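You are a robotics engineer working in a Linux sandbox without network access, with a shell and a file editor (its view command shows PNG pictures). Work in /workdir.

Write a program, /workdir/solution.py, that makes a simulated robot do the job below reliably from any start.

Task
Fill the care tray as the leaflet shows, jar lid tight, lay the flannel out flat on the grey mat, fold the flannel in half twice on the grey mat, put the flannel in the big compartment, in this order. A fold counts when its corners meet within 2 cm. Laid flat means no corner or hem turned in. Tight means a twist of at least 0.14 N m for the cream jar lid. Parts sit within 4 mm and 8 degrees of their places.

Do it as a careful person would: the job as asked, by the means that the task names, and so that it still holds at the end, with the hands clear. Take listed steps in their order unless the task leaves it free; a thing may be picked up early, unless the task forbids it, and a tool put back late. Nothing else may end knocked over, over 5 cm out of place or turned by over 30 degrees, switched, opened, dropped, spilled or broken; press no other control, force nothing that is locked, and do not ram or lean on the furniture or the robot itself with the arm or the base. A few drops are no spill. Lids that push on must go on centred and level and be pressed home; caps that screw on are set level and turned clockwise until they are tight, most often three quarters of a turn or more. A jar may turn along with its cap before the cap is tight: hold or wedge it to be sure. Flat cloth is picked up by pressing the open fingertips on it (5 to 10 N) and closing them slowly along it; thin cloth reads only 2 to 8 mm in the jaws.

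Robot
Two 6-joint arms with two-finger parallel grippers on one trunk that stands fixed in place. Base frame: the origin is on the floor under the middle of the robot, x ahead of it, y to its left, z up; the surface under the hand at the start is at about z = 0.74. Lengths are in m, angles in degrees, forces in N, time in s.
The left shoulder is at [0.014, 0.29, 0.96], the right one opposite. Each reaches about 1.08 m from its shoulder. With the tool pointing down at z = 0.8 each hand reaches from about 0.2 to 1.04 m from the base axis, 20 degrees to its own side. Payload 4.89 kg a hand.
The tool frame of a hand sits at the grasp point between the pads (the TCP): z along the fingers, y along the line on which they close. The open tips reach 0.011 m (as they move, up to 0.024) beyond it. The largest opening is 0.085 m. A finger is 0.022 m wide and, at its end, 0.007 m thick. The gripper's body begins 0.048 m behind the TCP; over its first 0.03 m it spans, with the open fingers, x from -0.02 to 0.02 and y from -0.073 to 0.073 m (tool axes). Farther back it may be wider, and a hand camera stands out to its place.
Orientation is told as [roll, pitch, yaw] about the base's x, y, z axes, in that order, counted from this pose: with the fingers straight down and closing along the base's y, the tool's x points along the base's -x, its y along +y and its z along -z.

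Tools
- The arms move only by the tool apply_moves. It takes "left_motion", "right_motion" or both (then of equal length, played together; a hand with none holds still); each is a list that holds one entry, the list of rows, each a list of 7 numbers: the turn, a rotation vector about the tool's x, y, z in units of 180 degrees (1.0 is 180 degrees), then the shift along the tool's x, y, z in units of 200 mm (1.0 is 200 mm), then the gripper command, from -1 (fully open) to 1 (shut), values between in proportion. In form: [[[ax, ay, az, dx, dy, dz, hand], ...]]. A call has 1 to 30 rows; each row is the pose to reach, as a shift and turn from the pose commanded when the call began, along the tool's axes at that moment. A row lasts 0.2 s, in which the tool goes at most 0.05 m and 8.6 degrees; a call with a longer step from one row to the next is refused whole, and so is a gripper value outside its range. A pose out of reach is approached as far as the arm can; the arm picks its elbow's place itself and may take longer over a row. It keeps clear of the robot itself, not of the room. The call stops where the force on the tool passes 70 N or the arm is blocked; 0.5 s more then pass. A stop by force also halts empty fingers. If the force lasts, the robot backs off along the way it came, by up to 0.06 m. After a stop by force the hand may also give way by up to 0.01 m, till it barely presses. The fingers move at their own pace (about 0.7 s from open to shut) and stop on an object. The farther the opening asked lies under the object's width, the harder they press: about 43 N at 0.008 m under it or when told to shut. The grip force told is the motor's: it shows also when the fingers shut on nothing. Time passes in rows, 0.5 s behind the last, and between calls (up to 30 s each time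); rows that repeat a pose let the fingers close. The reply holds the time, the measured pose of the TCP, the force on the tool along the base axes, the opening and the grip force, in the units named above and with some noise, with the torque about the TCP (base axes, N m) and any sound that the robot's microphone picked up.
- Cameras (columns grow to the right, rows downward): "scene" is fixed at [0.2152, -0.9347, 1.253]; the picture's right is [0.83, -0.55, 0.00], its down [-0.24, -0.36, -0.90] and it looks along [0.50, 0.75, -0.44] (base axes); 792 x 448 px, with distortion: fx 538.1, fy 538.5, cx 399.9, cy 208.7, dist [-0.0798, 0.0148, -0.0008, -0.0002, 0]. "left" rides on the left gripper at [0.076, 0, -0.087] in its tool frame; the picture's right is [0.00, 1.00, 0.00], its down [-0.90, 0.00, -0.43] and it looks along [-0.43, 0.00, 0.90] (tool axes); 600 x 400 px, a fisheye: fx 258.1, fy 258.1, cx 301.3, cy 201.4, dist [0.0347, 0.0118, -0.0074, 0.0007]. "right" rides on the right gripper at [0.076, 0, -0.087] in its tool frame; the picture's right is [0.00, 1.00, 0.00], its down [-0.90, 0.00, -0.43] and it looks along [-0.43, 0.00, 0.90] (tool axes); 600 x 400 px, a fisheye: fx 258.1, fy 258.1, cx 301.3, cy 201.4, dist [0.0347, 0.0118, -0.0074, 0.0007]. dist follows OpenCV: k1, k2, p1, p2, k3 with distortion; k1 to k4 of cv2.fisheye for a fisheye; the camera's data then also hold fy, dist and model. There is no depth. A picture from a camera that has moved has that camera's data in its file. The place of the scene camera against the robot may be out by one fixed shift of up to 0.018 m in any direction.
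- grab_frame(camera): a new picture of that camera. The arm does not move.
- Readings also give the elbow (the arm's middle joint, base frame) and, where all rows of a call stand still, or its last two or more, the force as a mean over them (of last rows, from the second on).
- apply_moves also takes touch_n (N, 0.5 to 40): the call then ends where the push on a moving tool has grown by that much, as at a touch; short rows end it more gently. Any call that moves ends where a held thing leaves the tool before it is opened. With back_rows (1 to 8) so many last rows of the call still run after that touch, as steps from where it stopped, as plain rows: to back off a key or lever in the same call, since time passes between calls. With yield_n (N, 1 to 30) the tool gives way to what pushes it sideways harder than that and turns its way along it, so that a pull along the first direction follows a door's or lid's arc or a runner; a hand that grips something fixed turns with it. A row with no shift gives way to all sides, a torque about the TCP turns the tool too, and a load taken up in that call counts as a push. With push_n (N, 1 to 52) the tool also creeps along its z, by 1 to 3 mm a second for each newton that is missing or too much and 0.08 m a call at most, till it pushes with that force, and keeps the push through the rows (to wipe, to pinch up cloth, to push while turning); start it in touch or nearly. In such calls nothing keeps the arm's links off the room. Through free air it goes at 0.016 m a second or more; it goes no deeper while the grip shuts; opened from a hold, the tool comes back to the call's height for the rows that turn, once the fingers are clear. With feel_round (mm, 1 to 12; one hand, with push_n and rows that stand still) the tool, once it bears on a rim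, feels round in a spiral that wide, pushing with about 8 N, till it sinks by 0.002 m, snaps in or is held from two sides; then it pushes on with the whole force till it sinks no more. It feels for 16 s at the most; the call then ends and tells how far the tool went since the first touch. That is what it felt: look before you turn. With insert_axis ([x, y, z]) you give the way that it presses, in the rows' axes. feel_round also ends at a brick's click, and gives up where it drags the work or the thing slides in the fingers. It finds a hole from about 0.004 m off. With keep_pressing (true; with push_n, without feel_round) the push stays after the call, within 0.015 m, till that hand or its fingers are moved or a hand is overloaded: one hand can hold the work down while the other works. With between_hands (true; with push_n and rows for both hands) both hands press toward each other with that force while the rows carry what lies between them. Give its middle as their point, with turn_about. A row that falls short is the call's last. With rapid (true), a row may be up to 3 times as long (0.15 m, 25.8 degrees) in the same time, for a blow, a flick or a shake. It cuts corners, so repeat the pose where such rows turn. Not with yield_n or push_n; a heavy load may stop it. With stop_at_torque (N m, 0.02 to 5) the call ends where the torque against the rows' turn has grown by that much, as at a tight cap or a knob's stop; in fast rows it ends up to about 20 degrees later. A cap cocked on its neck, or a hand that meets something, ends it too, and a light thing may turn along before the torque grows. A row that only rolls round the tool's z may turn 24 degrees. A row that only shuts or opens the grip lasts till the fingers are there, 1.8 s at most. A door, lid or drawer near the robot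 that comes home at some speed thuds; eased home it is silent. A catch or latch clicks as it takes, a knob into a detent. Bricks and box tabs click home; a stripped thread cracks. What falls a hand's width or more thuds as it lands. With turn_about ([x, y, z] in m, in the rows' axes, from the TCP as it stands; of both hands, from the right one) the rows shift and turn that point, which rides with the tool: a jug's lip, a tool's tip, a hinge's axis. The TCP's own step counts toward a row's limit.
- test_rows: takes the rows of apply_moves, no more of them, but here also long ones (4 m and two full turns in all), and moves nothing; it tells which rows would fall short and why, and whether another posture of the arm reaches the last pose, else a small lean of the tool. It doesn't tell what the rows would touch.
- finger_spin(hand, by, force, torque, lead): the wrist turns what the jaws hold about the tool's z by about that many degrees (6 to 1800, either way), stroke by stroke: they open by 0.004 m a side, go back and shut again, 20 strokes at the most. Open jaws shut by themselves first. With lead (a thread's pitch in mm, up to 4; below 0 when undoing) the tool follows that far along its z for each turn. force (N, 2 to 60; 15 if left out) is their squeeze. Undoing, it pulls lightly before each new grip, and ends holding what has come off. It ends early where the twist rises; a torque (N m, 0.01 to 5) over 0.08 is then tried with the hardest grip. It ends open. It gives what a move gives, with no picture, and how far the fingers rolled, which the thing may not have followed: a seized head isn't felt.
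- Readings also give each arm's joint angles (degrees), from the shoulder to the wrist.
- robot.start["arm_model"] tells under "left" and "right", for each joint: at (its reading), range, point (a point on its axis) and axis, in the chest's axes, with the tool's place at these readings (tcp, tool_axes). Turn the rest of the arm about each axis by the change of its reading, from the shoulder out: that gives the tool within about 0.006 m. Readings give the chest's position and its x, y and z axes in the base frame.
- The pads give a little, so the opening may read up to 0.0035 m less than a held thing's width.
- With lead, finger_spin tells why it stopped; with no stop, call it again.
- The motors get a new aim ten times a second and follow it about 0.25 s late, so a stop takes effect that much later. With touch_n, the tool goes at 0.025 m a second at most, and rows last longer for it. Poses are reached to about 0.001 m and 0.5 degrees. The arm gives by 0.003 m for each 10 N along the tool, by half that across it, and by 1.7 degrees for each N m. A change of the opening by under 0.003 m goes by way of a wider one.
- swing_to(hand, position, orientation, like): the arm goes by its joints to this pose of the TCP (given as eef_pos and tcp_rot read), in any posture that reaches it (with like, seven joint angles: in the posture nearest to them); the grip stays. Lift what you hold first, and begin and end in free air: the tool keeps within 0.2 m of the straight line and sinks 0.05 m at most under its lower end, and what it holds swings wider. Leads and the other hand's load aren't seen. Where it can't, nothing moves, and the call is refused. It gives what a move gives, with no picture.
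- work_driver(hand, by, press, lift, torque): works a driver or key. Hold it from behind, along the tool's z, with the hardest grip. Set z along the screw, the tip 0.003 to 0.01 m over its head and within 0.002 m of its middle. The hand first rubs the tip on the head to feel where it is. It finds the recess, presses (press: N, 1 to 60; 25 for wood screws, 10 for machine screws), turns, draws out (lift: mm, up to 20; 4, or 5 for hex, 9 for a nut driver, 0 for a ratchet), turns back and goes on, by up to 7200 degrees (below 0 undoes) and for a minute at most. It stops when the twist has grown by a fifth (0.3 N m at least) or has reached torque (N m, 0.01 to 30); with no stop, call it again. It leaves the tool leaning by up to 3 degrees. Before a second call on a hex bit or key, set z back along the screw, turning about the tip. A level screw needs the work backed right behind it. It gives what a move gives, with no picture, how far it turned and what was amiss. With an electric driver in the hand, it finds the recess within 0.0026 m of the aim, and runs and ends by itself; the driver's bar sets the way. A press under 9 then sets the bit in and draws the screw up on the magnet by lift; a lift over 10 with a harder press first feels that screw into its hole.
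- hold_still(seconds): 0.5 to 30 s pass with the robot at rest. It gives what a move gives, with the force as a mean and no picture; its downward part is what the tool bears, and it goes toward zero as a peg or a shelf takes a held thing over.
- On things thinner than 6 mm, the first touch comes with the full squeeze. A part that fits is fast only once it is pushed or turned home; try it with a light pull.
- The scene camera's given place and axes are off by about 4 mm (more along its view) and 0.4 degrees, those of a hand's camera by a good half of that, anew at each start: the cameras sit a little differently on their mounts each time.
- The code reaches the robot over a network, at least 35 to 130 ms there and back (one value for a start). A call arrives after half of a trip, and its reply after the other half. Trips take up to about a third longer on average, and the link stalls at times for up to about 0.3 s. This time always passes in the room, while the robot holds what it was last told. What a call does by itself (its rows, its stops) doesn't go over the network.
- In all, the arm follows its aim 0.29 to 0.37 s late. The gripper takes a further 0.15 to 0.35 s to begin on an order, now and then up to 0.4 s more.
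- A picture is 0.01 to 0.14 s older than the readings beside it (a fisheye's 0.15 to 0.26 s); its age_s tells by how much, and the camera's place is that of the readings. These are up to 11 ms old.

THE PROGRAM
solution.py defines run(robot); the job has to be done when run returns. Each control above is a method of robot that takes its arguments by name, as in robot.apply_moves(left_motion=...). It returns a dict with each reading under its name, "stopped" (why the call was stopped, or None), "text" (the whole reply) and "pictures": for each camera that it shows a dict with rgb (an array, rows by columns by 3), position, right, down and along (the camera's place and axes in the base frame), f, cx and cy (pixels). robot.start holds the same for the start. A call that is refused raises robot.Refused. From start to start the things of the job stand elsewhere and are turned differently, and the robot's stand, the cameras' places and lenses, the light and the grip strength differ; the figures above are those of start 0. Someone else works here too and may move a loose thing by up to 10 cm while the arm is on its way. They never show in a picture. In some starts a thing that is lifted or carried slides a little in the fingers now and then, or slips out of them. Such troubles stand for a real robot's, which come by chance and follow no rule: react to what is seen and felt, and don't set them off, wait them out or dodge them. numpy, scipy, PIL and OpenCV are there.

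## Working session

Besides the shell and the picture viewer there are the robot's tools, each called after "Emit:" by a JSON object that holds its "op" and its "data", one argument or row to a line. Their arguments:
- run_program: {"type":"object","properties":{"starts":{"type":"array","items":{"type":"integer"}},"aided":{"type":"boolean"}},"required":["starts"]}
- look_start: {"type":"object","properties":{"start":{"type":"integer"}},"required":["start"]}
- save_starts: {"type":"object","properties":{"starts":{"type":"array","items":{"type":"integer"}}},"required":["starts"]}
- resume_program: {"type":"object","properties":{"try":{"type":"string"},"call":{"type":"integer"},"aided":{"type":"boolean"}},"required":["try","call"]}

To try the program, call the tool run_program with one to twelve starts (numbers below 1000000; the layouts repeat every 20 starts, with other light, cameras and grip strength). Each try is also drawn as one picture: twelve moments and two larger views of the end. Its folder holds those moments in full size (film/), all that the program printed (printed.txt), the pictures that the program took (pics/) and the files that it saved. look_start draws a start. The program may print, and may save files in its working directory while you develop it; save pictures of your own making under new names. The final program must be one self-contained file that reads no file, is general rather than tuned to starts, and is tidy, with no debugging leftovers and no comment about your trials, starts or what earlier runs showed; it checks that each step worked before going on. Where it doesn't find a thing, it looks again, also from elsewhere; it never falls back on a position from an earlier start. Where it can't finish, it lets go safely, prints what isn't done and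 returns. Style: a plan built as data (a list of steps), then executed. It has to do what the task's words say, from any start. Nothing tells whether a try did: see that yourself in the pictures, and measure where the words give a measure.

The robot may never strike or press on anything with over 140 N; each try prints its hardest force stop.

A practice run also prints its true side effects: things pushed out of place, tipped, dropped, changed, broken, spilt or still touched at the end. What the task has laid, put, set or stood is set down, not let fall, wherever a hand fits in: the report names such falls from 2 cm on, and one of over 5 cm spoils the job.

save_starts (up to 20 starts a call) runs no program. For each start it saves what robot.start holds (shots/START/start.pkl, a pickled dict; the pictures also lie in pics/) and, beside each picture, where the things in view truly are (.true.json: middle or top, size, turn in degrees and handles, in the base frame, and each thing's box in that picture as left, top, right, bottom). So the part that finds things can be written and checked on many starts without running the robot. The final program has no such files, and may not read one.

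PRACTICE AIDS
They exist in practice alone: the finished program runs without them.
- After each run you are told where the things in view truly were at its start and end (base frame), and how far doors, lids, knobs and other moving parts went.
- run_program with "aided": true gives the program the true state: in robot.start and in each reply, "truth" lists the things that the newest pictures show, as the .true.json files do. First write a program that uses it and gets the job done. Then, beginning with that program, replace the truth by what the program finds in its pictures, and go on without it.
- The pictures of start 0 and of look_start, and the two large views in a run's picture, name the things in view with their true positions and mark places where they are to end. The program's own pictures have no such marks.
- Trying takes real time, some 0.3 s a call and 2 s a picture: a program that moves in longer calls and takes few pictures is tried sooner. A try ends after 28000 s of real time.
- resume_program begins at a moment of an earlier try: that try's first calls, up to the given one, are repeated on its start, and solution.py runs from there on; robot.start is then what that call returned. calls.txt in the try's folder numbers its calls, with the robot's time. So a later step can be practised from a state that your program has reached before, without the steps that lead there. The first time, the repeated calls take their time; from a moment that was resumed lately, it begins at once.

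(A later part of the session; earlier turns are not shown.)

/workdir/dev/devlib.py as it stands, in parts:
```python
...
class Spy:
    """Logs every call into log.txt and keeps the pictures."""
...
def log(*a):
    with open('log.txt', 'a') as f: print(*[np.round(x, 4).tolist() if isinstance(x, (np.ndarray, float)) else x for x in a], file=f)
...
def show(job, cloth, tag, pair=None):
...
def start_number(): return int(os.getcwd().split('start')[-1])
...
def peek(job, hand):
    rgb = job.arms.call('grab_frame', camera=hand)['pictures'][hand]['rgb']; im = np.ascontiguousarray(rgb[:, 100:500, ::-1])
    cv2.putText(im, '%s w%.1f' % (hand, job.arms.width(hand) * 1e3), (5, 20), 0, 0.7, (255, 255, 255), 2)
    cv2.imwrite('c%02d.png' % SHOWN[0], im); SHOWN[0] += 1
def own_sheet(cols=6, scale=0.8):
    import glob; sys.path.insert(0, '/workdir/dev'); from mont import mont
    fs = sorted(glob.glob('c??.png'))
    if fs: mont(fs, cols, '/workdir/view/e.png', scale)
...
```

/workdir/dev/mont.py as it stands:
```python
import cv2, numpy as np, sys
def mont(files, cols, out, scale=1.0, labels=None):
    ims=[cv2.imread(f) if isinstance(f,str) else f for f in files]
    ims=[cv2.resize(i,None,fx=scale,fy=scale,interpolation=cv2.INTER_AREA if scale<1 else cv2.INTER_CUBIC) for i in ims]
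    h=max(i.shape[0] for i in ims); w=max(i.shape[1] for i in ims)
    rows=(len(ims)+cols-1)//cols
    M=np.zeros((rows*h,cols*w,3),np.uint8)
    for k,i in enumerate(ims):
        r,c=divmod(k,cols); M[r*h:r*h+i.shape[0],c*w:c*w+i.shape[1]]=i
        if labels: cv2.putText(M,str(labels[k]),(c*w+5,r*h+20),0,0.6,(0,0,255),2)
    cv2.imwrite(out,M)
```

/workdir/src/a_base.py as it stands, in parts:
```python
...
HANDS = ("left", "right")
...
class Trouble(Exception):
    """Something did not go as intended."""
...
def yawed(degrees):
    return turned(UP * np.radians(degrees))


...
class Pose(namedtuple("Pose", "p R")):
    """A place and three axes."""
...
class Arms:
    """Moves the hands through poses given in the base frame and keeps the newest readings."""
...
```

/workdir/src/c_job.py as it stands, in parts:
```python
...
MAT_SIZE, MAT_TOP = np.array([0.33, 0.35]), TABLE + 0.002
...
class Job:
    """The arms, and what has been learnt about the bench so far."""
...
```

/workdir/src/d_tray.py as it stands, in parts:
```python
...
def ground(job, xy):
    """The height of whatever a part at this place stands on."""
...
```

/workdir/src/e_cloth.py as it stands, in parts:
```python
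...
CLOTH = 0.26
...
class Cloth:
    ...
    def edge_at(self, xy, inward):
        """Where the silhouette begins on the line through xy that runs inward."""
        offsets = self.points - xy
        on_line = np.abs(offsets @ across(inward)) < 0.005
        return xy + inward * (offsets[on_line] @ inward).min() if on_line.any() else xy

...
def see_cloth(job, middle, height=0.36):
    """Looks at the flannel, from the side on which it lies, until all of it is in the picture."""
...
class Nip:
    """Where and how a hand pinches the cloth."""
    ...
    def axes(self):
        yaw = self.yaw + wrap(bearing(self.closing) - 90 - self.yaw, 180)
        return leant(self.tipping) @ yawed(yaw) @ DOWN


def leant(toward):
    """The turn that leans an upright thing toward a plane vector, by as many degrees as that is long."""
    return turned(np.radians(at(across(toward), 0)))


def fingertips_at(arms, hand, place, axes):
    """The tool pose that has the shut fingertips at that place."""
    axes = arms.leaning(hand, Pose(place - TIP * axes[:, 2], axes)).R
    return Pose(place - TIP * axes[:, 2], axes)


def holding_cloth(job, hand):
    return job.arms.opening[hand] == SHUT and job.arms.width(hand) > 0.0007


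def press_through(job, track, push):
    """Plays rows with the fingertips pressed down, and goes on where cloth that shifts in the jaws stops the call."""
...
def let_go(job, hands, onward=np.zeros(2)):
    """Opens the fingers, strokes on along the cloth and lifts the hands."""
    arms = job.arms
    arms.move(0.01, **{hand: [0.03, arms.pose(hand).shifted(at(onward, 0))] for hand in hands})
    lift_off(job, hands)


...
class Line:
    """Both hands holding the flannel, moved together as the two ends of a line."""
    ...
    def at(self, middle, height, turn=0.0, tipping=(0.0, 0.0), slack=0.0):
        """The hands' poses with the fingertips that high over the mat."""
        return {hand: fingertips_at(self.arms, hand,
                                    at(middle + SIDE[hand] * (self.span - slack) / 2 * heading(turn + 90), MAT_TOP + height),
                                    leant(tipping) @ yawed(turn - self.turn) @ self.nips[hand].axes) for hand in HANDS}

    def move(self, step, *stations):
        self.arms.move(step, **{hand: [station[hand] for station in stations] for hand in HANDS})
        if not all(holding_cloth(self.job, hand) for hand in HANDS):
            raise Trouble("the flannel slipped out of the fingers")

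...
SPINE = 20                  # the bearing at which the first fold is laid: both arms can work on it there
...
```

```bash
cd /workdir; cat dev/devlib.py dev/t6.py dev/t8.py dev/mk dev/story.py dev/pick.py dev/mock.py; python3 dev/story.py 030
```

```text
# ---- development only
import pickle, time, os, sys
class Spy:
    """Logs every call into log.txt and keeps the pictures."""
    def __init__(s, robot):
        s.r = robot; s.start = robot.start; s.Refused = robot.Refused; s.n = 0; s.read = {k: v for k, v in robot.start.items() if k != 'pictures'}; s.truth = {t['name']: t for t in robot.start.get('truth') or []}
    def __getattr__(s, name):
        def f(**kw):
            t = time.time(); rep = getattr(s.r, name)(**kw)
            if name != 'test_rows': s.n += 1
            for th in rep.get('truth') or []: s.truth[th['name']] = th
            s.read.update({k: v for k, v in rep.items() if k != 'pictures'})
            if name == 'grab_frame':
                pickle.dump({'pic': dict(rep['pictures'][kw['camera']]), 'cam': kw['camera'], 'read': s.read}, open('p%03d.pkl' % s.n, 'wb'))
                log('#%d pic %s' % (s.n, kw['camera']), fltxt(rep))
            elif name == 'test_rows': log('   test', rep['text'][:150])
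            else:
                hs = [h for h in HANDS if h + '_motion' in kw or kw.get('hand') == h]
                extra = [l for l in rep['text'].split('\n') if not l.startswith(('clock', 'left_', 'right_', 'chest', 'left joints', 'right joints'))]
                log('#%d %s t=%.0f' % (s.n, name[:5], rep['clock']), {k: v for k, v in kw.items() if 'motion' not in k} or '', *['%s %s %s F%s w%.4f' % (h[0], rep[h + '_eef_pos'], rep[h + '_tcp_rot'], rep[h + '_force'], rep[h + '_width']) for h in hs], *[e.replace('the force on the tool changed by as much as was asked; the commanded pose now lies on the row\'s line, as far along as the tool got', 'touch') for e in extra])
            return rep
        return f
def fltxt(rep):
    for t in rep.get('truth') or []:
        if t['name'] == 'flannel': return 'FL %s open %s top %s' % (t['own_corners'], t['lies_open'], t['top_z'])
    return ''
def log(*a):
    with open('log.txt', 'a') as f: print(*[np.round(x, 4).tolist() if isinstance(x, (np.ndarray, float)) else x for x in a], file=f)
def variant():
    import fcntl
    with open('/workdir/dev/queue', 'r+') as f:
        fcntl.flock(f, fcntl.LOCK_EX); L = f.read().strip().split('\n'); f.seek(0); f.truncate(); f.write('\n'.join(L[1:]) + '\n')
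    log('VARIANT', L[0]); return eval(L[0])
def load_view(f, mount=np.zeros(6)):
    d = pickle.load(open(f, 'rb')); r = d['read']; h = d['cam']
    tool = Pose(np.array(r[h + '_eef_pos']), Rotation.from_euler('xyz', r[h + '_tcp_rot'], degrees=True).as_matrix() @ DOWN)
    v = View(d['pic'], tool, r[h + '_width'], mount); v.truth = {t['name']: t for t in r.get('truth') or []}; v.hand = h; return v
def chart_image(ch): return np.ascontiguousarray(np.clip(ch.rgb * (0.35 + 0.65 * ch.seen[..., None]), 0, 255).astype(np.uint8)[::-1, ::-1, ::-1])
def chart_px(ch, p): return (int(round(ch.rgb.shape[1] - 1 - (p[1] - ch.low[1]) / ch.cell)), int(round(ch.rgb.shape[0] - 1 - (p[0] - ch.low[0]) / ch.cell)))
SHOWN = [0]; STORY = []
def show(job, cloth, tag, pair=None):
    ch = cloth.chart; im = chart_image(ch); t = job.arms.robot.truth.get('flannel')
    for tip in cloth.tips:
        cv2.circle(im, chart_px(ch, tip.xy), 3, (255, 0, 0), -1); cv2.putText(im, '%d/%d' % (tip.angle, tip.rough), chart_px(ch, tip.xy), 0, 0.45, (255, 255, 255), 1)
    if pair: cv2.line(im, chart_px(ch, pair[0].xy), chart_px(ch, pair[-1].xy), (255, 0, 255), 1 if len(pair) > 1 else 9)
    txt = '%s s%.2f' % (tag, cloth.share)
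    if t:
        c = np.array(t['own_corners'])
        for q in c: cv2.circle(im, chart_px(ch, q), 2, (0, 0, 255), -1)
        txt += ' o%.2f' % t['lies_open']
        D = np.linalg.norm(c[:, None] - c[None], axis=-1); d = np.sort(D[np.triu_indices(4, 1)])
        if tag == 'fold1': txt += ' gap %d %d' % tuple(d[:2] * 1000)
        if tag in ('fold2', 'stowed'): txt += ' gap %d' % (d[-1] * 1000)
        if tag in ('fold1', 'fold2', 'stowed'):
            b = cloth.box(20 if tag != 'stowed' else wrap(job.tray.yaw, 90) + 90)[0]; loc = np.round(((c - c.mean(0)) @ b.R) * 1000).astype(int); log('LOC', tag, loc.tolist(), np.round(cloth.box(20)[1] * 1000)); STORY.append(str(loc.tolist()).replace(' ', ''))
    x, y = chart_px(ch, cloth.middle); r = 200; im = cv2.copyMakeBorder(im, r, r, r, r, cv2.BORDER_CONSTANT)[y:y + 2 * r, x:x + 2 * r].copy()
    cv2.putText(im, txt, (5, 390), 0, 0.6, (0, 0, 0), 4); cv2.putText(im, txt, (5, 390), 0, 0.6, (255, 255, 255), 1)
    cv2.imwrite('c%02d.png' % SHOWN[0], im); SHOWN[0] += 1
    STORY.append(txt)
    log('SHOW', job.arms.robot.n, txt, fltxt({'truth': [t] if t else []}))
def start_number(): return int(os.getcwd().split('start')[-1])
def snap(job, cam, xy=None): pass
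def peek(job, hand):
    rgb = job.arms.call('grab_frame', camera=hand)['pictures'][hand]['rgb']; im = np.ascontiguousarray(rgb[:, 100:500, ::-1])
    cv2.putText(im, '%s w%.1f' % (hand, job.arms.width(hand) * 1e3), (5, 20), 0, 0.7, (255, 255, 255), 2)
    cv2.imwrite('c%02d.png' % SHOWN[0], im); SHOWN[0] += 1
def own_sheet(cols=6, scale=0.8):
    import glob; sys.path.insert(0, '/workdir/dev'); from mont import mont
    fs = sorted(glob.glob('c??.png'))
    if fs: mont(fs, cols, '/workdir/view/e.png', scale)
def err(job, part, pose):
    t = job.arms.robot.truth.get(part.name)
    if not t: return ''
    e = (pose.carry((0, 0, part.height / 2)) - t['centre']) * 1e3
    return 'ERR %s yaw %.0f tilt %s' % (np.round(e @ yawed(job.arms.pose('right').yaw), 1).tolist(), wrap(pose.yaw - t['yaw'], part.symmetry) if part.symmetry else 0, t['tilt'])
def run(robot):
    robot = Spy(robot); job = Job(Arms(robot)); n = start_number()
    try:
        find_mat(job); log('mat', job.mat.p, job.mat.yaw, job.mount_error['left'])
        find_tray(job); clear_mat(job); log('tray', job.tray.p, job.tray.yaw, job.mount_error['right'])
        for cycle in range(2):
            P.update(force=True, rounds=8, bare=(0.002, 0.006)[(n + cycle) % 2], stilt=(15, 30)[n // 2 % 2]); log('CYCLE', P['bare'], P['stilt']); STORY.append('CYCLE %s %s' % (P['bare'], P['stilt']))
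            try:
                lay_flat(job); fold_once(job); fold_again(job); stow(job)
            except Trouble as e:
                log('TROUBLE', e); STORY.append('TROUBLE %s' % e); put_cloth_down(job)
    except Trouble as e: print('TROUBLE', e); log('TROUBLE', e)
    finally: open('story.txt', 'w').write('\n'.join(STORY))
def run(robot):
    import glob, json
    robot = Spy(robot); job = Job(Arms(robot)); n = start_number()
    l = next(l for f in sorted(glob.glob('/workdir/runs/*_start%d/log.txt' % n))[::-1] for l in open(f) if l.startswith('mat '))
    p, yaw, mount = eval(l[4:].replace('] ', '], ', 1).replace(' [', ', [').replace(',, ', ', '))
    job.mat = Pose(np.array(p), yawed(yaw)); job.mount_error['left'] = np.array(mount)
    sys.path.insert(0, '/workdir/dev'); from truth import truth
    t = truth(n % 20)['care tray']; job.tray = Pose(np.array(t['centre']), yawed(t['yaw']))
    try: exec(open("/workdir/dev/exp.py").read(), dict(globals(), job=job, robot=robot, arms=job.arms, N=n))
    except Trouble as e: print('TROUBLE', e); log('TROUBLE', e)
    finally: own_sheet()
#!/bin/sh
cd /workdir; cat src/*.py dev/devlib.py dev/$1.py > solution.py; python3 -c "import solution"
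import sys,re,glob
for d in sorted(glob.glob(f'/workdir/runs/{sys.argv[1]}_start*')):
    out=[]
    for l in open(d+'/log.txt'):
        w=l.split()
        if not w: continue
        if w[0]=='SHOW':
            if w[2] in('FLAT','fold1','fold2','stowed'): out.append('['+' '.join(w[2:w.index('FL')] if 'FL' in w else w[2:])+']')
            else: out.append(w[3][2:]+'('+w[2]+')')
        elif w[0]=='SPREAD': out[-1]+=('N' if w[1]=='True' else 'R')+('+' if float(w[2])>0 else '-')
        elif w[0]=='MISSED': out[-1]+='x'+('slip' if 'left the tool' in l or 'slipped' in l else 'short' if 'short' in l else '' if 'not caught' in l else l[7:30])
        elif w[0]=='BLOCKED': out[-1]+='!slip' if 'left the tool' in l else '!force' if '70 N' in l else '!short' if 'fell short' in l else '!'+l[8:40]
        elif w[0] in('TROUBLE','CYCLE'): out.append('\n    '+l.strip()[:60])
        elif w[0]=='LOC': out.append(l[10:].strip().replace(' ',''))
    print(d[-2:],' '.join(out))
import sys, glob; sys.path.insert(0,'/workdir/dev')
from mont import *
# usage: pick.py RUN cols scale s:a-b s:c ...
run=sys.argv[1]; ims=[]; lab=[]
for it in sys.argv[4:]:
    s,r=it.split(':'); r=[int(x) for x in r.split('-')]
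    for k in range(r[0],r[-1]+1):
        f=f'/workdir/runs/{run}_start{s}/c{k:02d}.png'
        if glob.glob(f): ims.append(f); lab.append(f'{s}:{k}')
mont(ims,int(sys.argv[2]),'/workdir/view/a.png',float(sys.argv[3]),lab)
import sys, os, glob, pickle; sys.path.insert(0, '/workdir'); sys.path.insert(0, '/workdir/dev')
os.makedirs('/tmp/mock_start20', exist_ok=True); os.chdir('/tmp/mock_start20')
from solution import *
import solution, truth as T
class Mock:
    class Refused(Exception): pass
    def __init__(s):
        s.start = dict(T.start(0)); s.r = {k: v for k, v in s.start.items() if k not in ('pictures', 'truth')}; s.truth = {}; s.n = 0; s.pic = None
    def apply_moves(s, **kw):
        for h in HANDS:
            if h + '_motion' in kw:
                rows = np.array(kw[h + '_motion'][0]); assert 1 <= len(rows) <= 30, len(rows)
                o = Pose(np.array(s.r[h + '_eef_pos']), Rotation.from_euler('xyz', s.r[h + '_tcp_rot'], degrees=True).as_matrix() @ DOWN); prev = o
                for r in rows:
                    p = o @ Pose(r[3:6] * 0.2, turned(r[:3] * np.pi)); assert np.linalg.norm(p.p - prev.p) <= 0.05 and angle_between(p.R, prev.R) <= 8.6 and abs(r[6]) <= 1; prev = p
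                s.r[h + '_eef_pos'] = p.p; s.r[h + '_tcp_rot'] = Rotation.from_matrix(p.R @ DOWN).as_euler('xyz', degrees=True); s.r[h + '_width'] = max(0.002, (1 - r[6]) / 2 * OPEN)
                if VERB: print(h[0], len(rows), np.round(p.p, 3), np.round(s.r[h + '_tcp_rot']), round(s.r[h + '_width'], 3), {k: v for k, v in kw.items() if 'motion' not in k} or '')
        return dict(s.r, stopped=None, text='')
    def grab_frame(s, camera): return {'pictures': {camera: s.pic}}
VERB = False
def setup(run='026_start20'):
    m = Mock(); job = Job(Arms(m)); job.mat = Pose(np.array([0.628, 0.045, MAT_TOP]), np.eye(3)); job.tray = Pose(np.array([0.859, -0.38, TABLE]), yawed(-175))
    return m, job
def cloth_of(f):
    v = load_view(f); return spot_cloth([v], np.array([0.62, 0.05]), 0.3)
60 
    CYCLE 0.002 15 .24(inf) .44(4.5)x .44(7.8)x .44(12.0) .45(4.0)R+ .96(1.2)N+ .02(1.0)N- [FLAT s1.04 o0.98] [[120,-15,5],[134,4,9],[-128,6,-7],[-126,5,-8]][266.0,131.0] [fold1 s0.53 o0.49 gap 2 23] [[-11,-1,6],[-5,9,9],[7,-4,-10],[10,-4,-5]][140.0,136.0] [fold2 s0.28 o0.27 gap 26] [[-14,1,5],[-8,1,9],[13,3,-9],[8,-5,-5]][136.0,137.0] [stowed s0.28 o0.25 gap 30] 
    CYCLE 0.006 15 .27(inf) .21(inf) .20(inf) .41(3.6)R+ .94(2.5)N- .98(1.8)N- .96(1.9)N- [FLAT s0.96 o0.90] [[-129,10,11],[122,-4,1],[123,-1,-10],[-117,-4,-3]][255.0,131.0] [fold1 s0.49 o0.46 gap 11 23] 
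    TROUBLE stopped in row 4 (right hand): the held thing left t
61 
    CYCLE 0.006 15 .26(inf) .41(8.3)R+ .35(5.4)R+ .30(5.9)R+ .37(3.7)R+ .80(2.6)N- .00(1.7)N- .92(2.5)N- 
    TROUBLE the flannel does not lie flat 
    CYCLE 0.002 15 .91(2.9)N+ .91(2.9)N- .92(3.7)N+ .94(2.5)N+ .94(2.6)N- .93(2.5)N+ .96(2.2)N- .93(2.1)N+ 
    TROUBLE the flannel does not lie flat
62 
    CYCLE 0.002 30 .23(inf) .44(4.7)R+ .93(2.7)N+ .93(0.5)N- .00(1.7)N- .01(1.8)N- .99(1.5)N+ [FLAT s1.03 o0.99] [[-130,2,0],[123,0,1],[136,-2,0],[-129,0,-2]][263.0,133.0] [fold1 s0.52 o0.50 gap 2 13] [[-15,41,-1],[-16,31,1],[30,8,2],[2,-81,-1]][165.0,135.0] [fold2 s0.33 o0.30 gap 122] 
    TROUBLE the second fold is not neat 
    CYCLE 0.006 30 .32(inf) .37(4.1)R+ .81(3.3)N- .93(0.9)N- .94(1.1)N- .96(1.8)N- .93(3.8)x .89(3.7)N+ 
    TROUBLE the flannel does not lie flat
63 
    CYCLE 0.006 30 .25(inf) .43(3.1)R+ .91(2.1)N- [FLAT s1.02 o0.97] [[-134,2,1],[-128,-2,-3],[133,1,-3],[129,-1,3]][265.0,131.0] [fold1 s0.52 o0.50 gap 7 8] [[-9,32,-1],[-7,-54,-1],[28,-9,-1],[-12,31,1]][157.0,148.0] [fold2 s0.33 o0.31 gap 86] 
    TROUBLE the second fold is not neat 
    CYCLE 0.002 30 .33(inf) .37(6.1)R+ .73(4.1)R+ .76(3.1)xslip!slip .72(inf)xslip .24(4.6)xslip .22(4.7)xslip .21(9.0)xslip 
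    TROUBLE the flannel does not lie flat
64 
    CYCLE 0.002 15 .32(5.2)R+ .99(0.3)N- .04(0.7)N- .04(0.8)N- .04(0.7)N- .05(1.0)N- .04(0.9)N- [FLAT s1.05 o0.99] [[-136,3,-2],[-128,1,0],[136,-8,4],[129,3,-2]][271.0,133.0] [fold1 s0.54 o0.51 gap 8 14] [[-34,-33,1],[11,57,1],[19,43,-1],[4,-68,-1]][132.0,181.0] [fold2 s0.35 o0.32 gap 125] 
    TROUBLE the second fold is not neat 
    CYCLE 0.006 15 .34(inf) .33(3.2)R+ .57(3.4)N+ .58(2.9)R+ .04(1.3)N+ .98(1.1)N- .99(2.0)x [FLAT s0.97 o0.92] [[-117,8,2],[126,3,-3],[119,7,3],[-128,-18,-2]][264.0,134.0] [fold1 s0.53 o0.50 gap 10 28] [[7,15,-3],[12,7,-3],[0,6,5],[-20,-27,1]][133.0,136.0] [fold2 s0.27 o0.25 gap 50] [[9,10,-5],[13,3,0],[-11,9,5],[-11,-23,-2]][141.0,136.0] [stowed s0.29 o0.26 gap 38]
65 
    CYCLE 0.006 15 .35(15.2) .45(4.7)R+ .67(1.2)N- [FLAT s1.03 o0.99] [[135,-1,1],[-131,0,-2],[-134,-1,1],[130,2,1]][267.0,132.0] [fold1 s0.53 o0.51 gap 4 6] [[21,-8,0],[0,-75,0],[-14,43,0],[-7,40,0]][159.0,145.0] [fold2 s0.34 o0.31 gap 118] 
    TROUBLE the second fold is not neat 
    CYCLE 0.002 15 .34(inf) .38(6.0)R+ .60(3.2)N+ .66(2.5)R+ .99(2.3)N+ [FLAT s1.03 o0.96] [[-134,4,-5],[-126,-1,4],[134,2,3],[127,-5,0]][270.0,133.0] [fold1 s0.54 o0.50 gap 10 12] [[-12,-5,-1],[-5,31,-1],[-4,21,4],[21,-47,-1]][147.0,151.0] [fold2 s0.32 o0.30 gap 82] [[55,-3,8],[-49,30,-16],[-72,32,-15],[66,-59,22]][207.0,129.0] [stowed s0.41 o0.33 gap 168]
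67 
    CYCLE 0.006 30 .25(inf) .33(3.6)R+ .43(3.8)R+ .67(4.5)R+ .72(14.9) .38(4.0)R+ .46(3.4)R+ .80(3.2)R+ 
    TROUBLE the flannel does not lie flat 
    CYCLE 0.002 30 .78(3.2)R+ .77(3.0)R+ .76(3.2)N- .01(2.7)N- .01(1.2)N- .02(0.8)N- .98(1.1)N- [FLAT s1.02 o0.97] [[-140,-9,-7],[-115,1,-7],[135,1,5],[120,7,9]][270.0,134.0] [fold1 s0.54 o0.51 gap 16 26] [[8,-10,-9],[-12,-13,-5],[9,10,4],[-5,14,8]][138.0,137.0] [fold2 s0.28 o0.26 gap 32] [[13,1,-10],[-7,-10,-9],[9,2,10],[-15,7,7]][139.0,143.0] [stowed s0.29 o0.26 gap 32]
69 
    CYCLE 0.006 15 .27(inf) .38(5.5)R+ .67(0.5)x .65(1.1)N+ .61(0.7)N- [FLAT s1.04 o0.98] [[-130,-6,-2],[-135,4,-4],[130,10,6],[135,-9,1]][270.0,141.0] [fold1 s0.56 o0.53 gap 12 20] [[-5,-7,-5],[0,6,0],[6,9,4],[-1,-8,0]][140.0,144.0] [fold2 s0.30 o0.27 gap 20] 
    TROUBLE stopped in row 1 (right hand): the held thing left t 
    CYCLE 0.002 15 .29(inf) .32(6.9)R+ .41(1.9)R+ .36(4.6)R+ .50(3.0)R+ .57(3.7)R+ .95(3.1)x .94(4.1)N- 
    TROUBLE the flannel does not lie flat
72 
    CYCLE 0.002 15 .26(inf) .36(4.6)R+ .46(3.8)R+ .49(2.8)R+ .50(3.1)R+ .95(0.4)xslip .02(1.1)N+ [FLAT s1.02 o0.97] [[134,-2,2],[126,-2,-1],[-135,2,-2],[-125,3,2]][272.0,130.0] [fold1 s0.53 o0.50 gap 8 11] [[-5,16,4],[20,-48,-3],[-3,1,-3],[-12,31,3]][147.0,147.0] [fold2 s0.31 o0.29 gap 85] [[-51,15,-10],[69,-47,5],[43,12,11],[-61,20,-5]][185.0,134.0] [stowed s0.39 o0.33 gap 146] 
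    CYCLE 0.006 15 .37(inf) .32(9.3) .43(3.5)R+ .94(0.5)N- .97(1.0)N- .98(0.9)N- [FLAT s1.00 o0.95] [[-134,-6,2],[-127,0,-3],[130,10,4],[130,-4,-4]][265.0,136.0] [fold1 s0.53 o0.50 gap 10 16] [[-4,-1,-9],[11,-4,-5],[-4,12,9],[-2,-8,6]][136.0,144.0] [fold2 s0.29 o0.27 gap 25] [[-8,8,-9],[17,0,-6],[0,3,13],[-9,-11,0]][144.0,152.0] [stowed s0.32 o0.28 gap 28]
76 
    CYCLE 0.002 15 .26(inf) .36(2.5)R+ .46(3.2)R+ .88(2.3)N+ .00(0.8)N+ .01(0.8)N+ .01(0.9)N+ [FLAT s1.01 o0.95] [[138,-11,-4],[124,-1,13],[-136,4,-4],[-126,8,-4]][267.0,133.0] [fold1 s0.53 o0.50 gap 10 23] [[10,-77,-8],[-11,59,15],[2,46,1],[-2,-28,-7]][136.0,176.0] [fold2 s0.35 o0.32 gap 139] 
    TROUBLE the second fold is not neat 
    CYCLE 0.006 15 .34(inf) .30(9.2) .28(3.7) .35(4.7)R+ .87(1.9)N- .93(2.9)N+ .99(1.3)N- .90(3.5)N+ 
    TROUBLE the flannel does not lie flat
77 
    CYCLE 0.006 15 .34(inf) .44(4.1)R+ .87(2.4)N- .99(2.2)N+ .03(0.9)N+ .03(1.2)N+ .03(1.1)N+ [FLAT s1.03 o0.98] [[-125,1,2],[-131,0,-2],[137,1,-2],[119,-2,2]][265.0,133.0] [fold1 s0.53 o0.50 gap 7 19] [[-2,45,-1],[-18,-40,-6],[16,-42,-3],[4,38,8]][143.0,158.0] [fold2 s0.33 o0.30 gap 88] 
    TROUBLE the second fold is not neat 
    CYCLE 0.002 15 .32(inf) .35(10.9) .52(4.1)R+ .69(2.9)N- .98(0.4)N- .03(0.5)N- .03(0.5)N- [FLAT s1.03 o0.97] [[131,7,-5],[-128,5,10],[-133,-7,5],[129,-5,-10]][268.0,132.0] [fold1 s0.53 o0.50 gap 13 13] [[-4,34,5],[-5,28,-1],[-2,-27,-1],[11,-36,-1]][151.0,147.0] [fold2 s0.32 o0.30 gap 72] [[-67,40,-4],[-58,32,-8],[57,-25,-4],[68,-47,14]][205.0,122.0] [stowed s0.39 o0.32 gap 161]
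78 
    CYCLE 0.002 30 .26(inf) .29(4.8) .42(5.1)R+ .46(3.2)R+ .83(1.0)N- .05(0.8)N+ [FLAT s1.05 o1.00] [[-136,1,-2],[-128,2,0],[134,-1,2],[130,-2,1]][269.0,132.0] [fold1 s0.53 o0.50 gap 3 8] [[-17,-21,-4],[-12,30,1],[-4,33,4],[34,-42,0]][150.0,151.0] [fold2 s0.32 o0.29 gap 85] [[44,-29,11],[-31,39,-15],[-49,48,-19],[36,-58,23]][146.0,167.0] [stowed s0.37 o0.30 gap 142] 
    CYCLE 0.006 30 .35(inf) .32(9.2) .46(5.9)R+ .39(3.4)R+ .83(3.9)xslip .48(6.6)x .48(10.4)xslip .24(inf) 
    TROUBLE the flannel does not lie flat
```

```bash
cd /workdir; for s in 62 63 64 65 72 77 78; do echo $s; grep -n "SHOW" runs/030_start$s/log.txt | awk '{printf "%s:%s:%s ", NR-1, $2, $3}'; echo; done; python3 dev/pick.py 030 6 0.8 62:7-9 63:3-5 64:7-9 65:3-5 78:6-8 77:7-9
```

```text
62
0:35:inf 1:47:4.7 2:59:2.7 3:71:0.5 4:83:1.7 5:95:1.8 6:107:1.5 7:119:FLAT 8:134:fold1 9:145:fold2 10:149:inf 11:161:4.1 12:173:3.3 13:185:0.9 14:197:1.1 15:209:1.8 16:221:3.8 17:229:3.7 
63
0:28:inf 1:40:3.1 2:54:2.1 3:66:FLAT 4:81:fold1 5:92:fold2 6:96:inf 7:106:6.1 8:118:4.1 9:131:3.1 10:144:inf 11:153:4.6 12:164:4.7 13:175:9.0 
64
0:28:5.2 1:40:0.3 2:52:0.7 3:64:0.8 4:76:0.7 5:88:1.0 6:100:0.9 7:112:FLAT 8:127:fold1 9:138:fold2 10:142:inf 11:152:3.2 12:167:3.4 13:181:2.9 14:195:1.3 15:207:1.1 16:219:2.0 17:227:FLAT 18:242:fold1 19:254:fold2 20:272:stowed 
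65
0:28:15.2 1:38:4.7 2:51:1.2 3:63:FLAT 4:78:fold1 5:89:fold2 6:93:inf 7:103:6.0 8:117:3.2 9:129:2.5 10:141:2.3 11:153:FLAT 12:168:fold1 13:179:fold2 14:197:stowed 
72
0:27:inf 1:37:4.6 2:51:3.8 3:65:2.8 4:79:3.1 5:91:0.4 6:102:1.1 7:114:FLAT 8:129:fold1 9:140:fold2 10:158:stowed 11:160:inf 12:171:9.3 13:183:3.5 14:195:0.5 15:207:1.0 16:219:0.9 17:231:FLAT 18:247:fold1 19:258:fold2 20:276:stowed 
77
0:36:inf 1:48:4.1 2:60:2.4 3:72:2.2 4:84:0.9 5:96:1.2 6:108:1.1 7:120:FLAT 8:136:fold1 9:147:fold2 10:151:inf 11:163:10.9 12:173:4.1 13:187:2.9 14:199:0.4 15:211:0.5 16:223:0.5 17:235:FLAT 18:251:fold1 19:262:fold2 20:280:stowed 
78
0:28:inf 1:40:4.8 2:52:5.1 3:67:3.2 4:79:1.0 5:91:0.8 6:103:FLAT 7:118:fold1 8:129:fold2 9:147:stowed 10:149:inf 11:160:9.2 12:170:5.9 13:184:3.4 14:197:3.9 15:210:6.6 16:220:10.4 17:229:inf 
```

View /workdir/view/a.png

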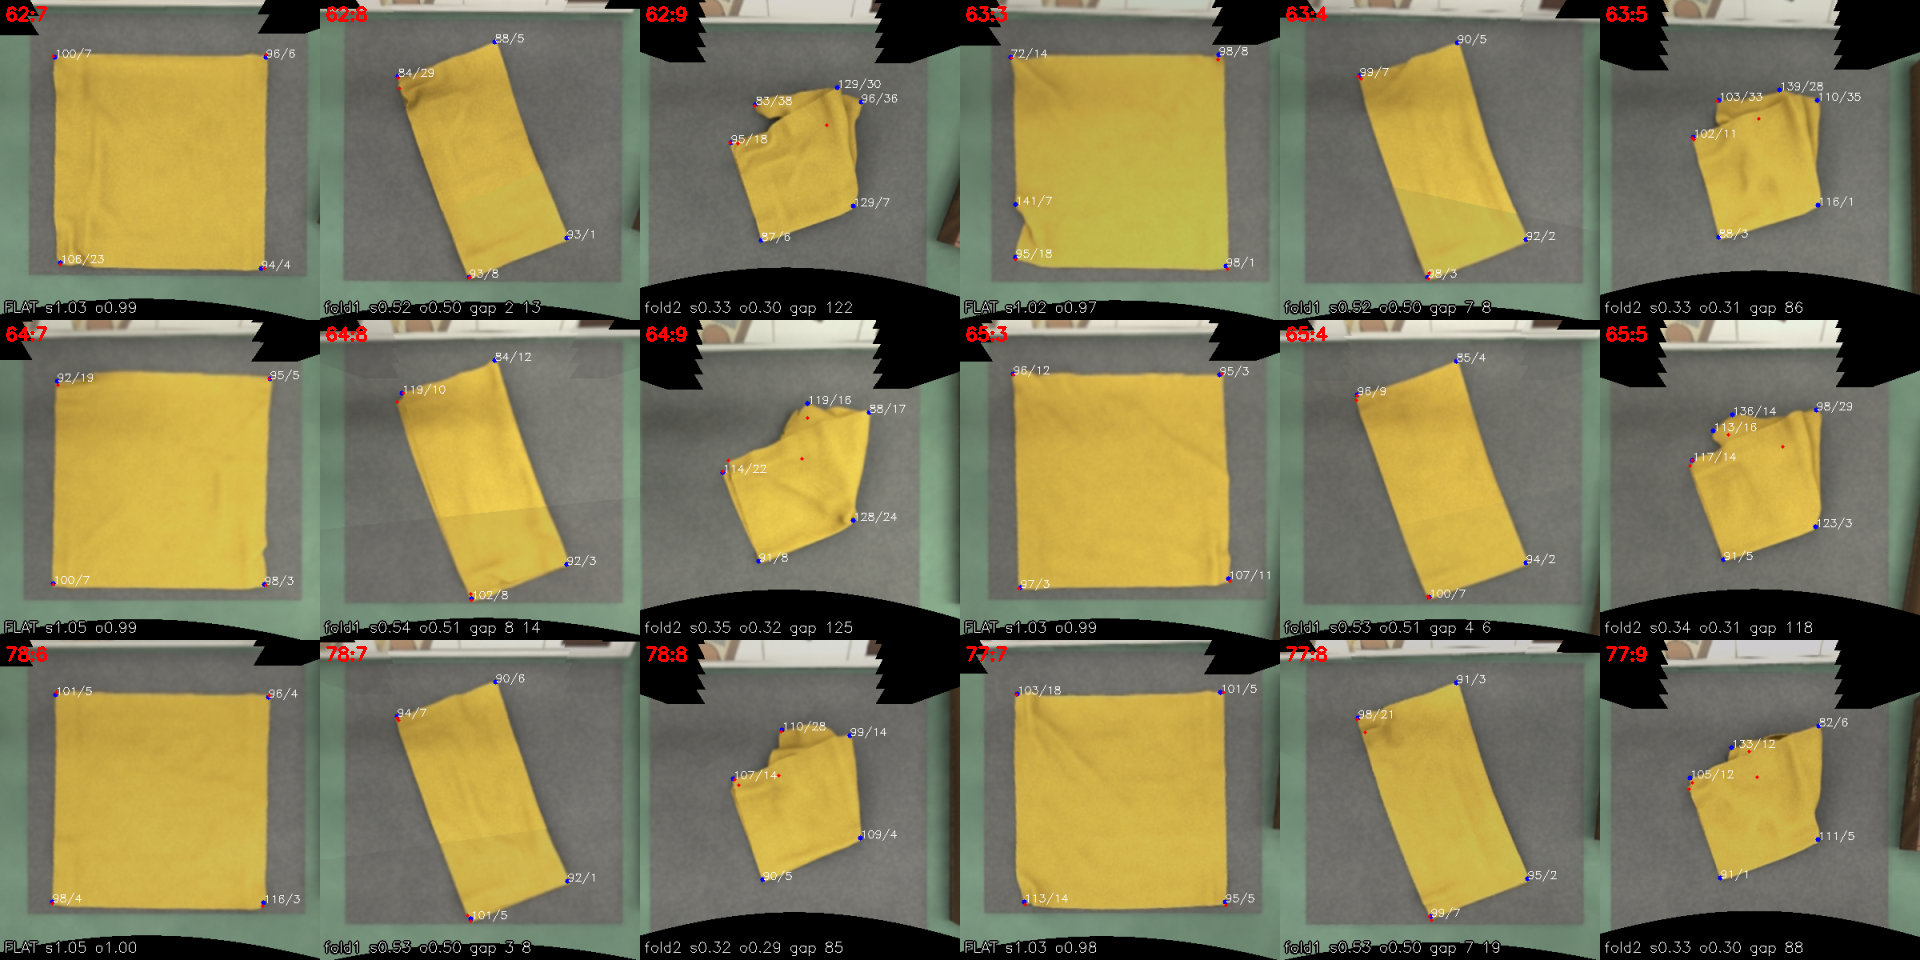

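```bash
cd /workdir; for s in 64 77 76 62; do echo $s; grep -E "^flat\?|^SHOW" runs/030_start$s/log.txt | cut -c1-230 | grep -A1 -E "flat\? (1|0\.9[89])" | grep -v "^--" | sed -e 's/FL \[.*open/open/' | paste - - | head -8; done; grep -E "^(mat|tray)" runs/030_start65/log.txt;  awk '/^SHOW 63/,/^SHOW 89/' runs/030_start65/log.txt | cut -c1-260
```

```text
64
flat? 0.9891 [0.2544, 0.2634] [0.006, 0.0008, 0.0173, 0.0045] False	SHOW 40 0.3 s0.99 o0.93 open 0.93 top 0.757
flat? 1.035 [0.2665, 0.2622] [0.0053, 0.0003, 0.0122, 0.0058] True	SHOW 52 0.7 s1.04 o0.97 open 0.97 top 0.756
flat? 1.0445 [0.2674, 0.2634] [0.0066, 0.001, 0.0136, 0.0059] True	SHOW 64 0.8 s1.04 o0.99 open 0.99 top 0.756
flat? 1.0425 [0.2671, 0.263] [0.004, 0.002, 0.0122, 0.0067] True	SHOW 76 0.7 s1.04 o0.97 open 0.97 top 0.755
flat? 1.0451 [0.2675, 0.2634] [0.0055, 0.0018, 0.0139, 0.0061] True	SHOW 88 1.0 s1.05 o0.98 open 0.98 top 0.755
flat? 1.0446 [0.267, 0.2642] [0.0061, 0.0022, 0.012, 0.0055] True	SHOW 100 0.9 s1.04 o0.99 open 0.99 top 0.755
flat? 1.0456 [0.2673, 0.264] [0.0042, 0.0019, 0.0128, 0.0061] True	SHOW 112 FLAT s1.05 o0.99 open 0.99 top 0.755
flat? 1.0371 [0.2651, 0.2659] [0.0093, 0.0042, 0.0028, 0.0116] False	SHOW 195 1.3 s1.04 o0.97 open 0.97 top 0.754
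77
flat? 0.9874 [0.2575, 0.2598] [0.016, 0.0233, 0.0035, 0.0011] True	SHOW 72 2.2 s0.99 o0.94 open 0.94 top 0.755
flat? 1.0341 [0.2661, 0.2619] [0.0044, 0.0144, 0.0019, 0.0021] True	SHOW 84 0.9 s1.03 o0.98 open 0.98 top 0.752
flat? 1.0303 [0.2659, 0.2611] [0.004, 0.0127, 0.0021, 0.0015] True	SHOW 96 1.2 s1.03 o0.99 open 0.99 top 0.753
flat? 1.0303 [0.266, 0.2611] [0.0049, 0.0127, 0.0014, 0.0019] True	SHOW 108 1.1 s1.03 o0.99 open 0.99 top 0.753
flat? 1.0276 [0.2653, 0.2611] [0.0041, 0.0125, 0.0032, 0.0023] True	SHOW 120 FLAT s1.03 o0.98 open 0.98 top 0.753
flat? 1.0252 [0.264, 0.2621] [0.002, 0.0009, 0.0148, 0.0071] True	SHOW 211 0.5 s1.03 o0.98 open 0.98 top 0.754
flat? 1.0259 [0.2655, 0.2621] [0.0008, 0.0015, 0.0167, 0.0069] True	SHOW 223 0.5 s1.03 o0.98 open 0.98 top 0.754
flat? 1.0303 [0.2661, 0.2625] [0.0026, 0.0013, 0.0161, 0.0053] True	SHOW 235 FLAT s1.03 o0.97 open 0.97 top 0.754
76
flat? 1.0007 [0.264, 0.2557] [0.0033, 0.0148, 0.0073, 0.0018] True	SHOW 77 0.8 s1.00 o0.94 open 0.94 top 0.764
flat? 1.0112 [0.265, 0.2576] [0.0024, 0.0185, 0.005, 0.0039] True	SHOW 89 0.8 s1.01 o0.96 open 0.96 top 0.763
flat? 1.0126 [0.2653, 0.2579] [0.0053, 0.0156, 0.0055, 0.0015] True	SHOW 101 0.9 s1.01 o0.97 open 0.97 top 0.762
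flat? 1.0113 [0.2652, 0.2565] [0.004, 0.0186, 0.0062, 0.0015] True	SHOW 113 FLAT s1.01 o0.95 open 0.95 top 0.762
flat? 0.9861 [0.2623, 0.2536] [0.0129, 0.0042, 0.006, 0.0115] True	SHOW 215 1.3 s0.99 o0.94 open 0.94 top 0.754
62
flat? 0.9984 [0.2596, 0.2611] [0.0029, 0.0085, 0.0211, 0.0042] True	SHOW 83 1.7 s1.00 o0.94 open 0.94 top 0.769
flat? 1.0065 [0.2625, 0.2605] [0.0041, 0.0175, 0.0044, 0.0025] True	SHOW 95 1.8 s1.01 o0.97 open 0.97 top 0.755
flat? 0.9894 [0.2613, 0.2554] [0.0006, 0.0087, 0.0087, 0.0037] True	SHOW 107 1.5 s0.99 o0.94 open 0.94 top 0.758
flat? 1.0341 [0.2658, 0.2618] [0.0022, 0.0091, 0.0038, 0.0011] True	SHOW 119 FLAT s1.03 o0.99 open 0.99 top 0.757
mat [0.7771, 0.045, 0.742] 0.0211 [-0.0018, 0.0008, -0.0011, -0.0055, 0.0051, 0.0009]
tray [0.6736, -0.2542, 0.74] -99.7606 [-0.0006, -0.0006, -0.0015, 0.0022, -0.0022, 0.0021]
SHOW 63 FLAT s1.03 o0.99 FL [[0.894, 0.188, 0.745], [0.895, -0.073, 0.744], [0.636, -0.083, 0.743], [0.627, 0.181, 0.743]] open 0.99 top 0.753
#64 apply t=155  l [0.7951, 0.0538, 0.982] [-0.1, 0.0, 0.0] F[-0.5, 0.6, -0.8] w0.0853
#65 pic left FL [[0.894, 0.188, 0.745], [0.895, -0.073, 0.744], [0.636, -0.083, 0.743], [0.627, 0.181, 0.743]] open 0.99 top 0.753
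#66 apply t=160  l [0.7582, 0.17, 0.8659] [0.1, 0.3, -89.1] F[-0.6, -0.3, -0.4] w0.0345 r [0.7636, -0.0688, 0.8611] [0.1, 0.3, 90.9] F[0.1, -0.5, -0.2] w0.0339
#67 apply t=161  l [0.7601, 0.1702, 0.7827] [-0.1, -0.3, -89.1] F[0.8, 0.0, -1.0] w0.0345 r [0.7613, -0.0682, 0.7807] [-0.1, -0.1, 91.3] F[-0.4, 0.2, 0.0] w0.0339
#68 apply t=162  l [0.7585, 0.1717, 0.7681] [0.0, 0.4, -88.6] F[-0.4, 0.4, -0.1] w0.0345 r [0.7625, -0.066, 0.7682] [-0.2, -0.1, 90.8] F[0.1, -1.1, -0.5] w0.0339
#69 apply t=172 {'push_n': 8} l [0.7593, 0.1716, 0.7674] [0.1, 0.3, -88.6] F[0.7, -1.3, 7.2] w0.0023 r [0.763, -0.0658, 0.7676] [0.0, 0.0, 90.9] F[-0.3, 1.1, 7.8] w0.0025
#70 apply t=177  l [0.8356, 0.2042, 0.9077] [-0.1, -0.2, -160.1] F[-1.0, -0.3, -0.3] w0.0023 r [0.6128, 0.1221, 0.9084] [0.2, 0.1, 20.0] F[-0.1, -0.8, -0.1] w0.0025
HANG 0.0023 0.0025
#71 apply t=181  l [0.8948, 0.0279, 0.772] [-6.9, 12.9, -158.1] F[0.0, 0.0, 0.1] w0.0023 r [0.6767, -0.0552, 0.7702] [19.8, 0.0, 20.2] F[0.1, -0.5, -0.7] w0.0025
#72 apply t=183  l [0.9004, 0.0145, 0.7717] [-6.9, 12.9, -158.1] F[-0.1, -0.3, -0.2] w0.0305 r [0.6815, -0.0693, 0.7709] [19.9, 0.0, 20.2] F[0.6, 1.7, 1.3] w0.0303
#73 apply t=185  l [0.896, 0.0093, 0.8807] [5.3, 4.4, -156.7] F[0.2, 0.7, -0.4] w0.0305 r [0.6845, -0.0761, 0.8801] [0.3, -0.1, 20.2] F[-0.3, -0.7, -0.7] w0.0303
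#74 apply t=188  r [0.4804, -0.4349, 1.0211] [-0.1, -0.2, 0.0] F[0.1, -0.2, -0.2] w0.0303
#75 apply t=194  l [0.8048, 0.0502, 0.9326] [0.1, -0.1, 0.2] F[0.1, -0.1, -0.8] w0.0853
#76 pic left FL [[0.874, 0.152, 0.746], [0.623, 0.064, 0.743], [0.621, 0.062, 0.746], [0.868, 0.153, 0.746]] open 0.51 top 0.752
#77 apply t=196  l [0.7945, 0.048, 1.0537] [0.1, -0.1, 0.2] F[-0.3, -0.1, 0.3] w0.0853
#78 pic left FL [[0.874, 0.152, 0.746], [0.623, 0.064, 0.743], [0.621, 0.062, 0.746], [0.868, 0.153, 0.746]] open 0.51 top 0.752
LOC fold1 [[135, -1, 1], [-131, 0, -2], [-134, -1, 1], [130, 2, 1]] [267.0, 132.0]
SHOW 78 fold1 s0.53 o0.51 gap 4 6 FL [[0.874, 0.152, 0.746], [0.623, 0.064, 0.743], [0.621, 0.062, 0.746], [0.868, 0.153, 0.746]] open 0.51 top 0.752
#79 apply t=201  l [0.7471, 0.11, 0.8659] [0.0, -25.1, -70.7] F[1.2, 0.3, -0.5] w0.0339 r [0.7848, -0.0073, 0.8652] [0.0, -14.9, 109.5] F[0.1, -0.5, -0.1] w0.0343
#80 apply t=202  l [0.7458, 0.1078, 0.7848] [0.0, -25.1, -70.7] F[-0.4, -0.3, 0.8] w0.0339 r [0.7881, -0.0087, 0.7871] [0.0, -15.0, 109.5] F[0.2, -0.3, 0.9] w0.0343
#81 apply t=204  l [0.7462, 0.1108, 0.7708] [0.0, -25.0, -70.1] F[-0.2, -0.3, 0.4] w0.0339 r [0.7872, -0.0074, 0.7686] [-0.1, -14.9, 109.5] F[0.1, 0.4, 0.8] w0.0343
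#82 apply t=213 {'push_n': 8} l [0.7466, 0.1096, 0.7699] [-0.2, -25.1, -70.1] F[-0.1, 0.6, 5.7] w0.0022 r [0.7878, -0.0059, 0.7695] [-0.2, -15.0, 109.5] F[0.1, 1.5, 9.1] w0.0023
#83 apply t=217  l [0.8595, 0.1401, 0.9065] [0.2, -24.9, -70.8] F[0.4, 0.3, 0.7] w0.0022 r [0.896, 0.0234, 0.9053] [-11.0, -16.6, 112.5] F[0.1, 0.4, 0.5] w0.0020
HANG 0.0022 0.002
#84 apply t=221  l [0.6827, 0.0787, 0.7747] [21.5, -23.5, -79.4] F[0.6, -1.4, 0.1] w0.0022 r [0.7252, -0.0383, 0.7771] [-20.9, -14.0, 114.9] F[-0.1, 1.3, -0.4] w0.0020
#85 apply t=223  l [0.6692, 0.0742, 0.7756] [21.5, -23.5, -79.4] F[-0.4, -0.7, -0.3] w0.0298 r [0.7105, -0.0439, 0.7759] [-20.9, -14.0, 114.9] F[-0.6, 1.0, 0.0] w0.0301
#86 apply t=225  l [0.6563, 0.0816, 0.8807] [0.0, 0.2, -70.2] F[-0.5, 0.1, -0.2] w0.0298 r [0.706, -0.053, 0.8825] [0.0, 0.2, 109.7] F[-0.4, 0.3, 0.3] w0.0301
#87 apply t=229  r [0.4787, -0.4306, 1.0171] [0.3, 0.1, -0.3] F[-0.6, -0.4, -0.4] w0.0301
#88 apply t=233  l [0.808, 0.0405, 0.9337] [-0.1, 0.1, 0.0] F[0.0, -0.3, 0.5] w0.0851
#89 pic left FL [[0.838, 0.072, 0.743], [0.823, 0.004, 0.743], [0.799, 0.12, 0.743], [0.806, 0.117, 0.743]] open 0.31 top 0.774
LOC fold2 [[21, -8, 0], [0, -75, 0], [-14, 43, 0], [-7, 40, 0]] [159.0, 145.0]
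SHOW 89 fold2 s0.34 o0.31 gap 118 FL [[0.838, 0.072, 0.743], [0.823, 0.004, 0.743], [0.799, 0.12, 0.743], [0.806, 0.117, 0.743]] open 0.31 top 0.774
```

```bash
cd /workdir; cat > dev/t8.py <<'EOF'
def run(robot):
    import glob, json, re
    robot = Spy(robot); job = Job(Arms(robot)); n = start_number()
    def logged(key):
        l = next(l for f in sorted(glob.glob('/workdir/runs/*_start%d/log.txt' % n))[::-1] for l in open(f) if l.startswith(key + ' '))
        v = [float(x) for x in re.findall(r'-?\d+\.?\d*(?:e-?\d+)?', l)]
        return Pose(np.array(v[:3]), yawed(v[3])), np.array(v[4:])
    job.mat, job.mount_error['left'] = logged('mat')
    job.tray, job.mount_error['right'] = logged('tray')
    try: exec(open("/workdir/dev/exp.py").read(), dict(globals(), job=job, robot=robot, arms=job.arms, N=n))
    except Trouble as e: print('TROUBLE', e); log('TROUBLE', e)
    finally: own_sheet(); print('\n'.join(STORY))
EOF
cat > dev/exp.py <<'EOF'
V = dict(drag=0.010, tilt=18, over=0.0)
def pinch2(job, nips, inward):
    def pose(hand, xy, height, tipping):
        nip = nips[hand]; axes = leant(tipping) @ nip.axes
        return fingertips_at(arms, hand, at(xy, ground(job, xy) + 0.011 * abs(axes[2, 0]) + height), axes)
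    Z = np.zeros(2)
    def above(hand, h): return pose(hand, nips[hand].xy, h, Z)
    arms.move(**{hand: [nips[hand].opening, above(hand, 0.1)] for hand in nips})
    arms.move(0.03, **{hand: [above(hand, 0.017)] for hand in nips})
    arms.move(0.005, **{hand: [above(hand, 0.005)] for hand in nips})
    o = 0.034
    L = [(0, 0)] * 4 + [(k / 4, 0) for k in range(1, 5)] + [(1, 0)] + [(1, k / 3) for k in range(1, 4)] + [(1, 1)] * 2
    def left(d, t): return fingertips_at(arms, 'left', at(nips['left'].xy + d * V['drag'] * inward, MAT_TOP + 0.005), leant(-t * V['tilt'] * inward) @ nips['left'].axes)
    ops = [*np.linspace(o, 0, 11), 0]
    tr = {'left': [(left(d, t), o) for d, t in L] + [(left(1, 1), w) for w in ops], 'right': [(above('right', 0.005), w) for w in [o] * len(L) + ops]}
    press_through(job, tr, 8)
    peek(job, 'left')
    return all(holding_cloth(job, hand) for hand in nips)
def fold2():
    cloth = job.cloth = see_cloth(job, job.mat.xy, 0.28); show(job, cloth, 'fold1')
    box, _ = cloth.box(SPINE)
    along, left = box.R[:2, 0], box.R[:2, 1]
    middle = box.xy
    nips = {"left": Nip(cloth.edge_at(middle, -left) - (0.002 + V['over']) * left, along, 0.034),
            "right": Nip(cloth.edge_at(middle, left) + 0.012 * left, along, 0.034, tipping=-15 * left)}
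    turn, way, end, end_height = box.yaw, -along, job.mat.xy - 0.07 * along, 0.014
    Line(job, nips)
    if not pinch2(job, nips, -left): raise Trouble('not caught')
    nips['left'].xy = nips['left'].xy - V['drag'] * left; nips['left'].tipping = V['tilt'] * left
    line = Line(job, nips)
    high, start = CLOTH / 2 + 0.017, end - 0.18 * way
    line.move(0.02, *(line.at(line.middle + share * (start - line.middle), high, line.turn + share * (turn - line.turn)) for share in np.linspace(0, 1, 8)))
    peek(job, 'left'); peek(job, 'scene')
    line.move(0.015, line.at(start + 0.015 * way, high - 0.037, turn), line.at(end - 0.04 * way, 0.027, turn, 20 * way), line.at(end, end_height, turn, 20 * way))
    let_go(job, HANDS, 0.015 * way)
    show(job, see_cloth(job, end - 0.06 * way, 0.28), 'fold2')
fold2()
EOF
sed -i 's/def peek(job, hand):/def peek(job, hand):\n    if hand == "scene":\n        rgb = job.arms.call("grab_frame", camera=hand)["pictures"][hand]["rgb"]; im = cv2.resize(np.ascontiguousarray(rgb[40:240, 260:460, ::-1]), (400, 400)); cv2.imwrite("c%02d.png" % SHOWN[0], im); SHOWN[0] += 1; return/' dev/devlib.py; dev/mk t8
```

```text
(no output)
```

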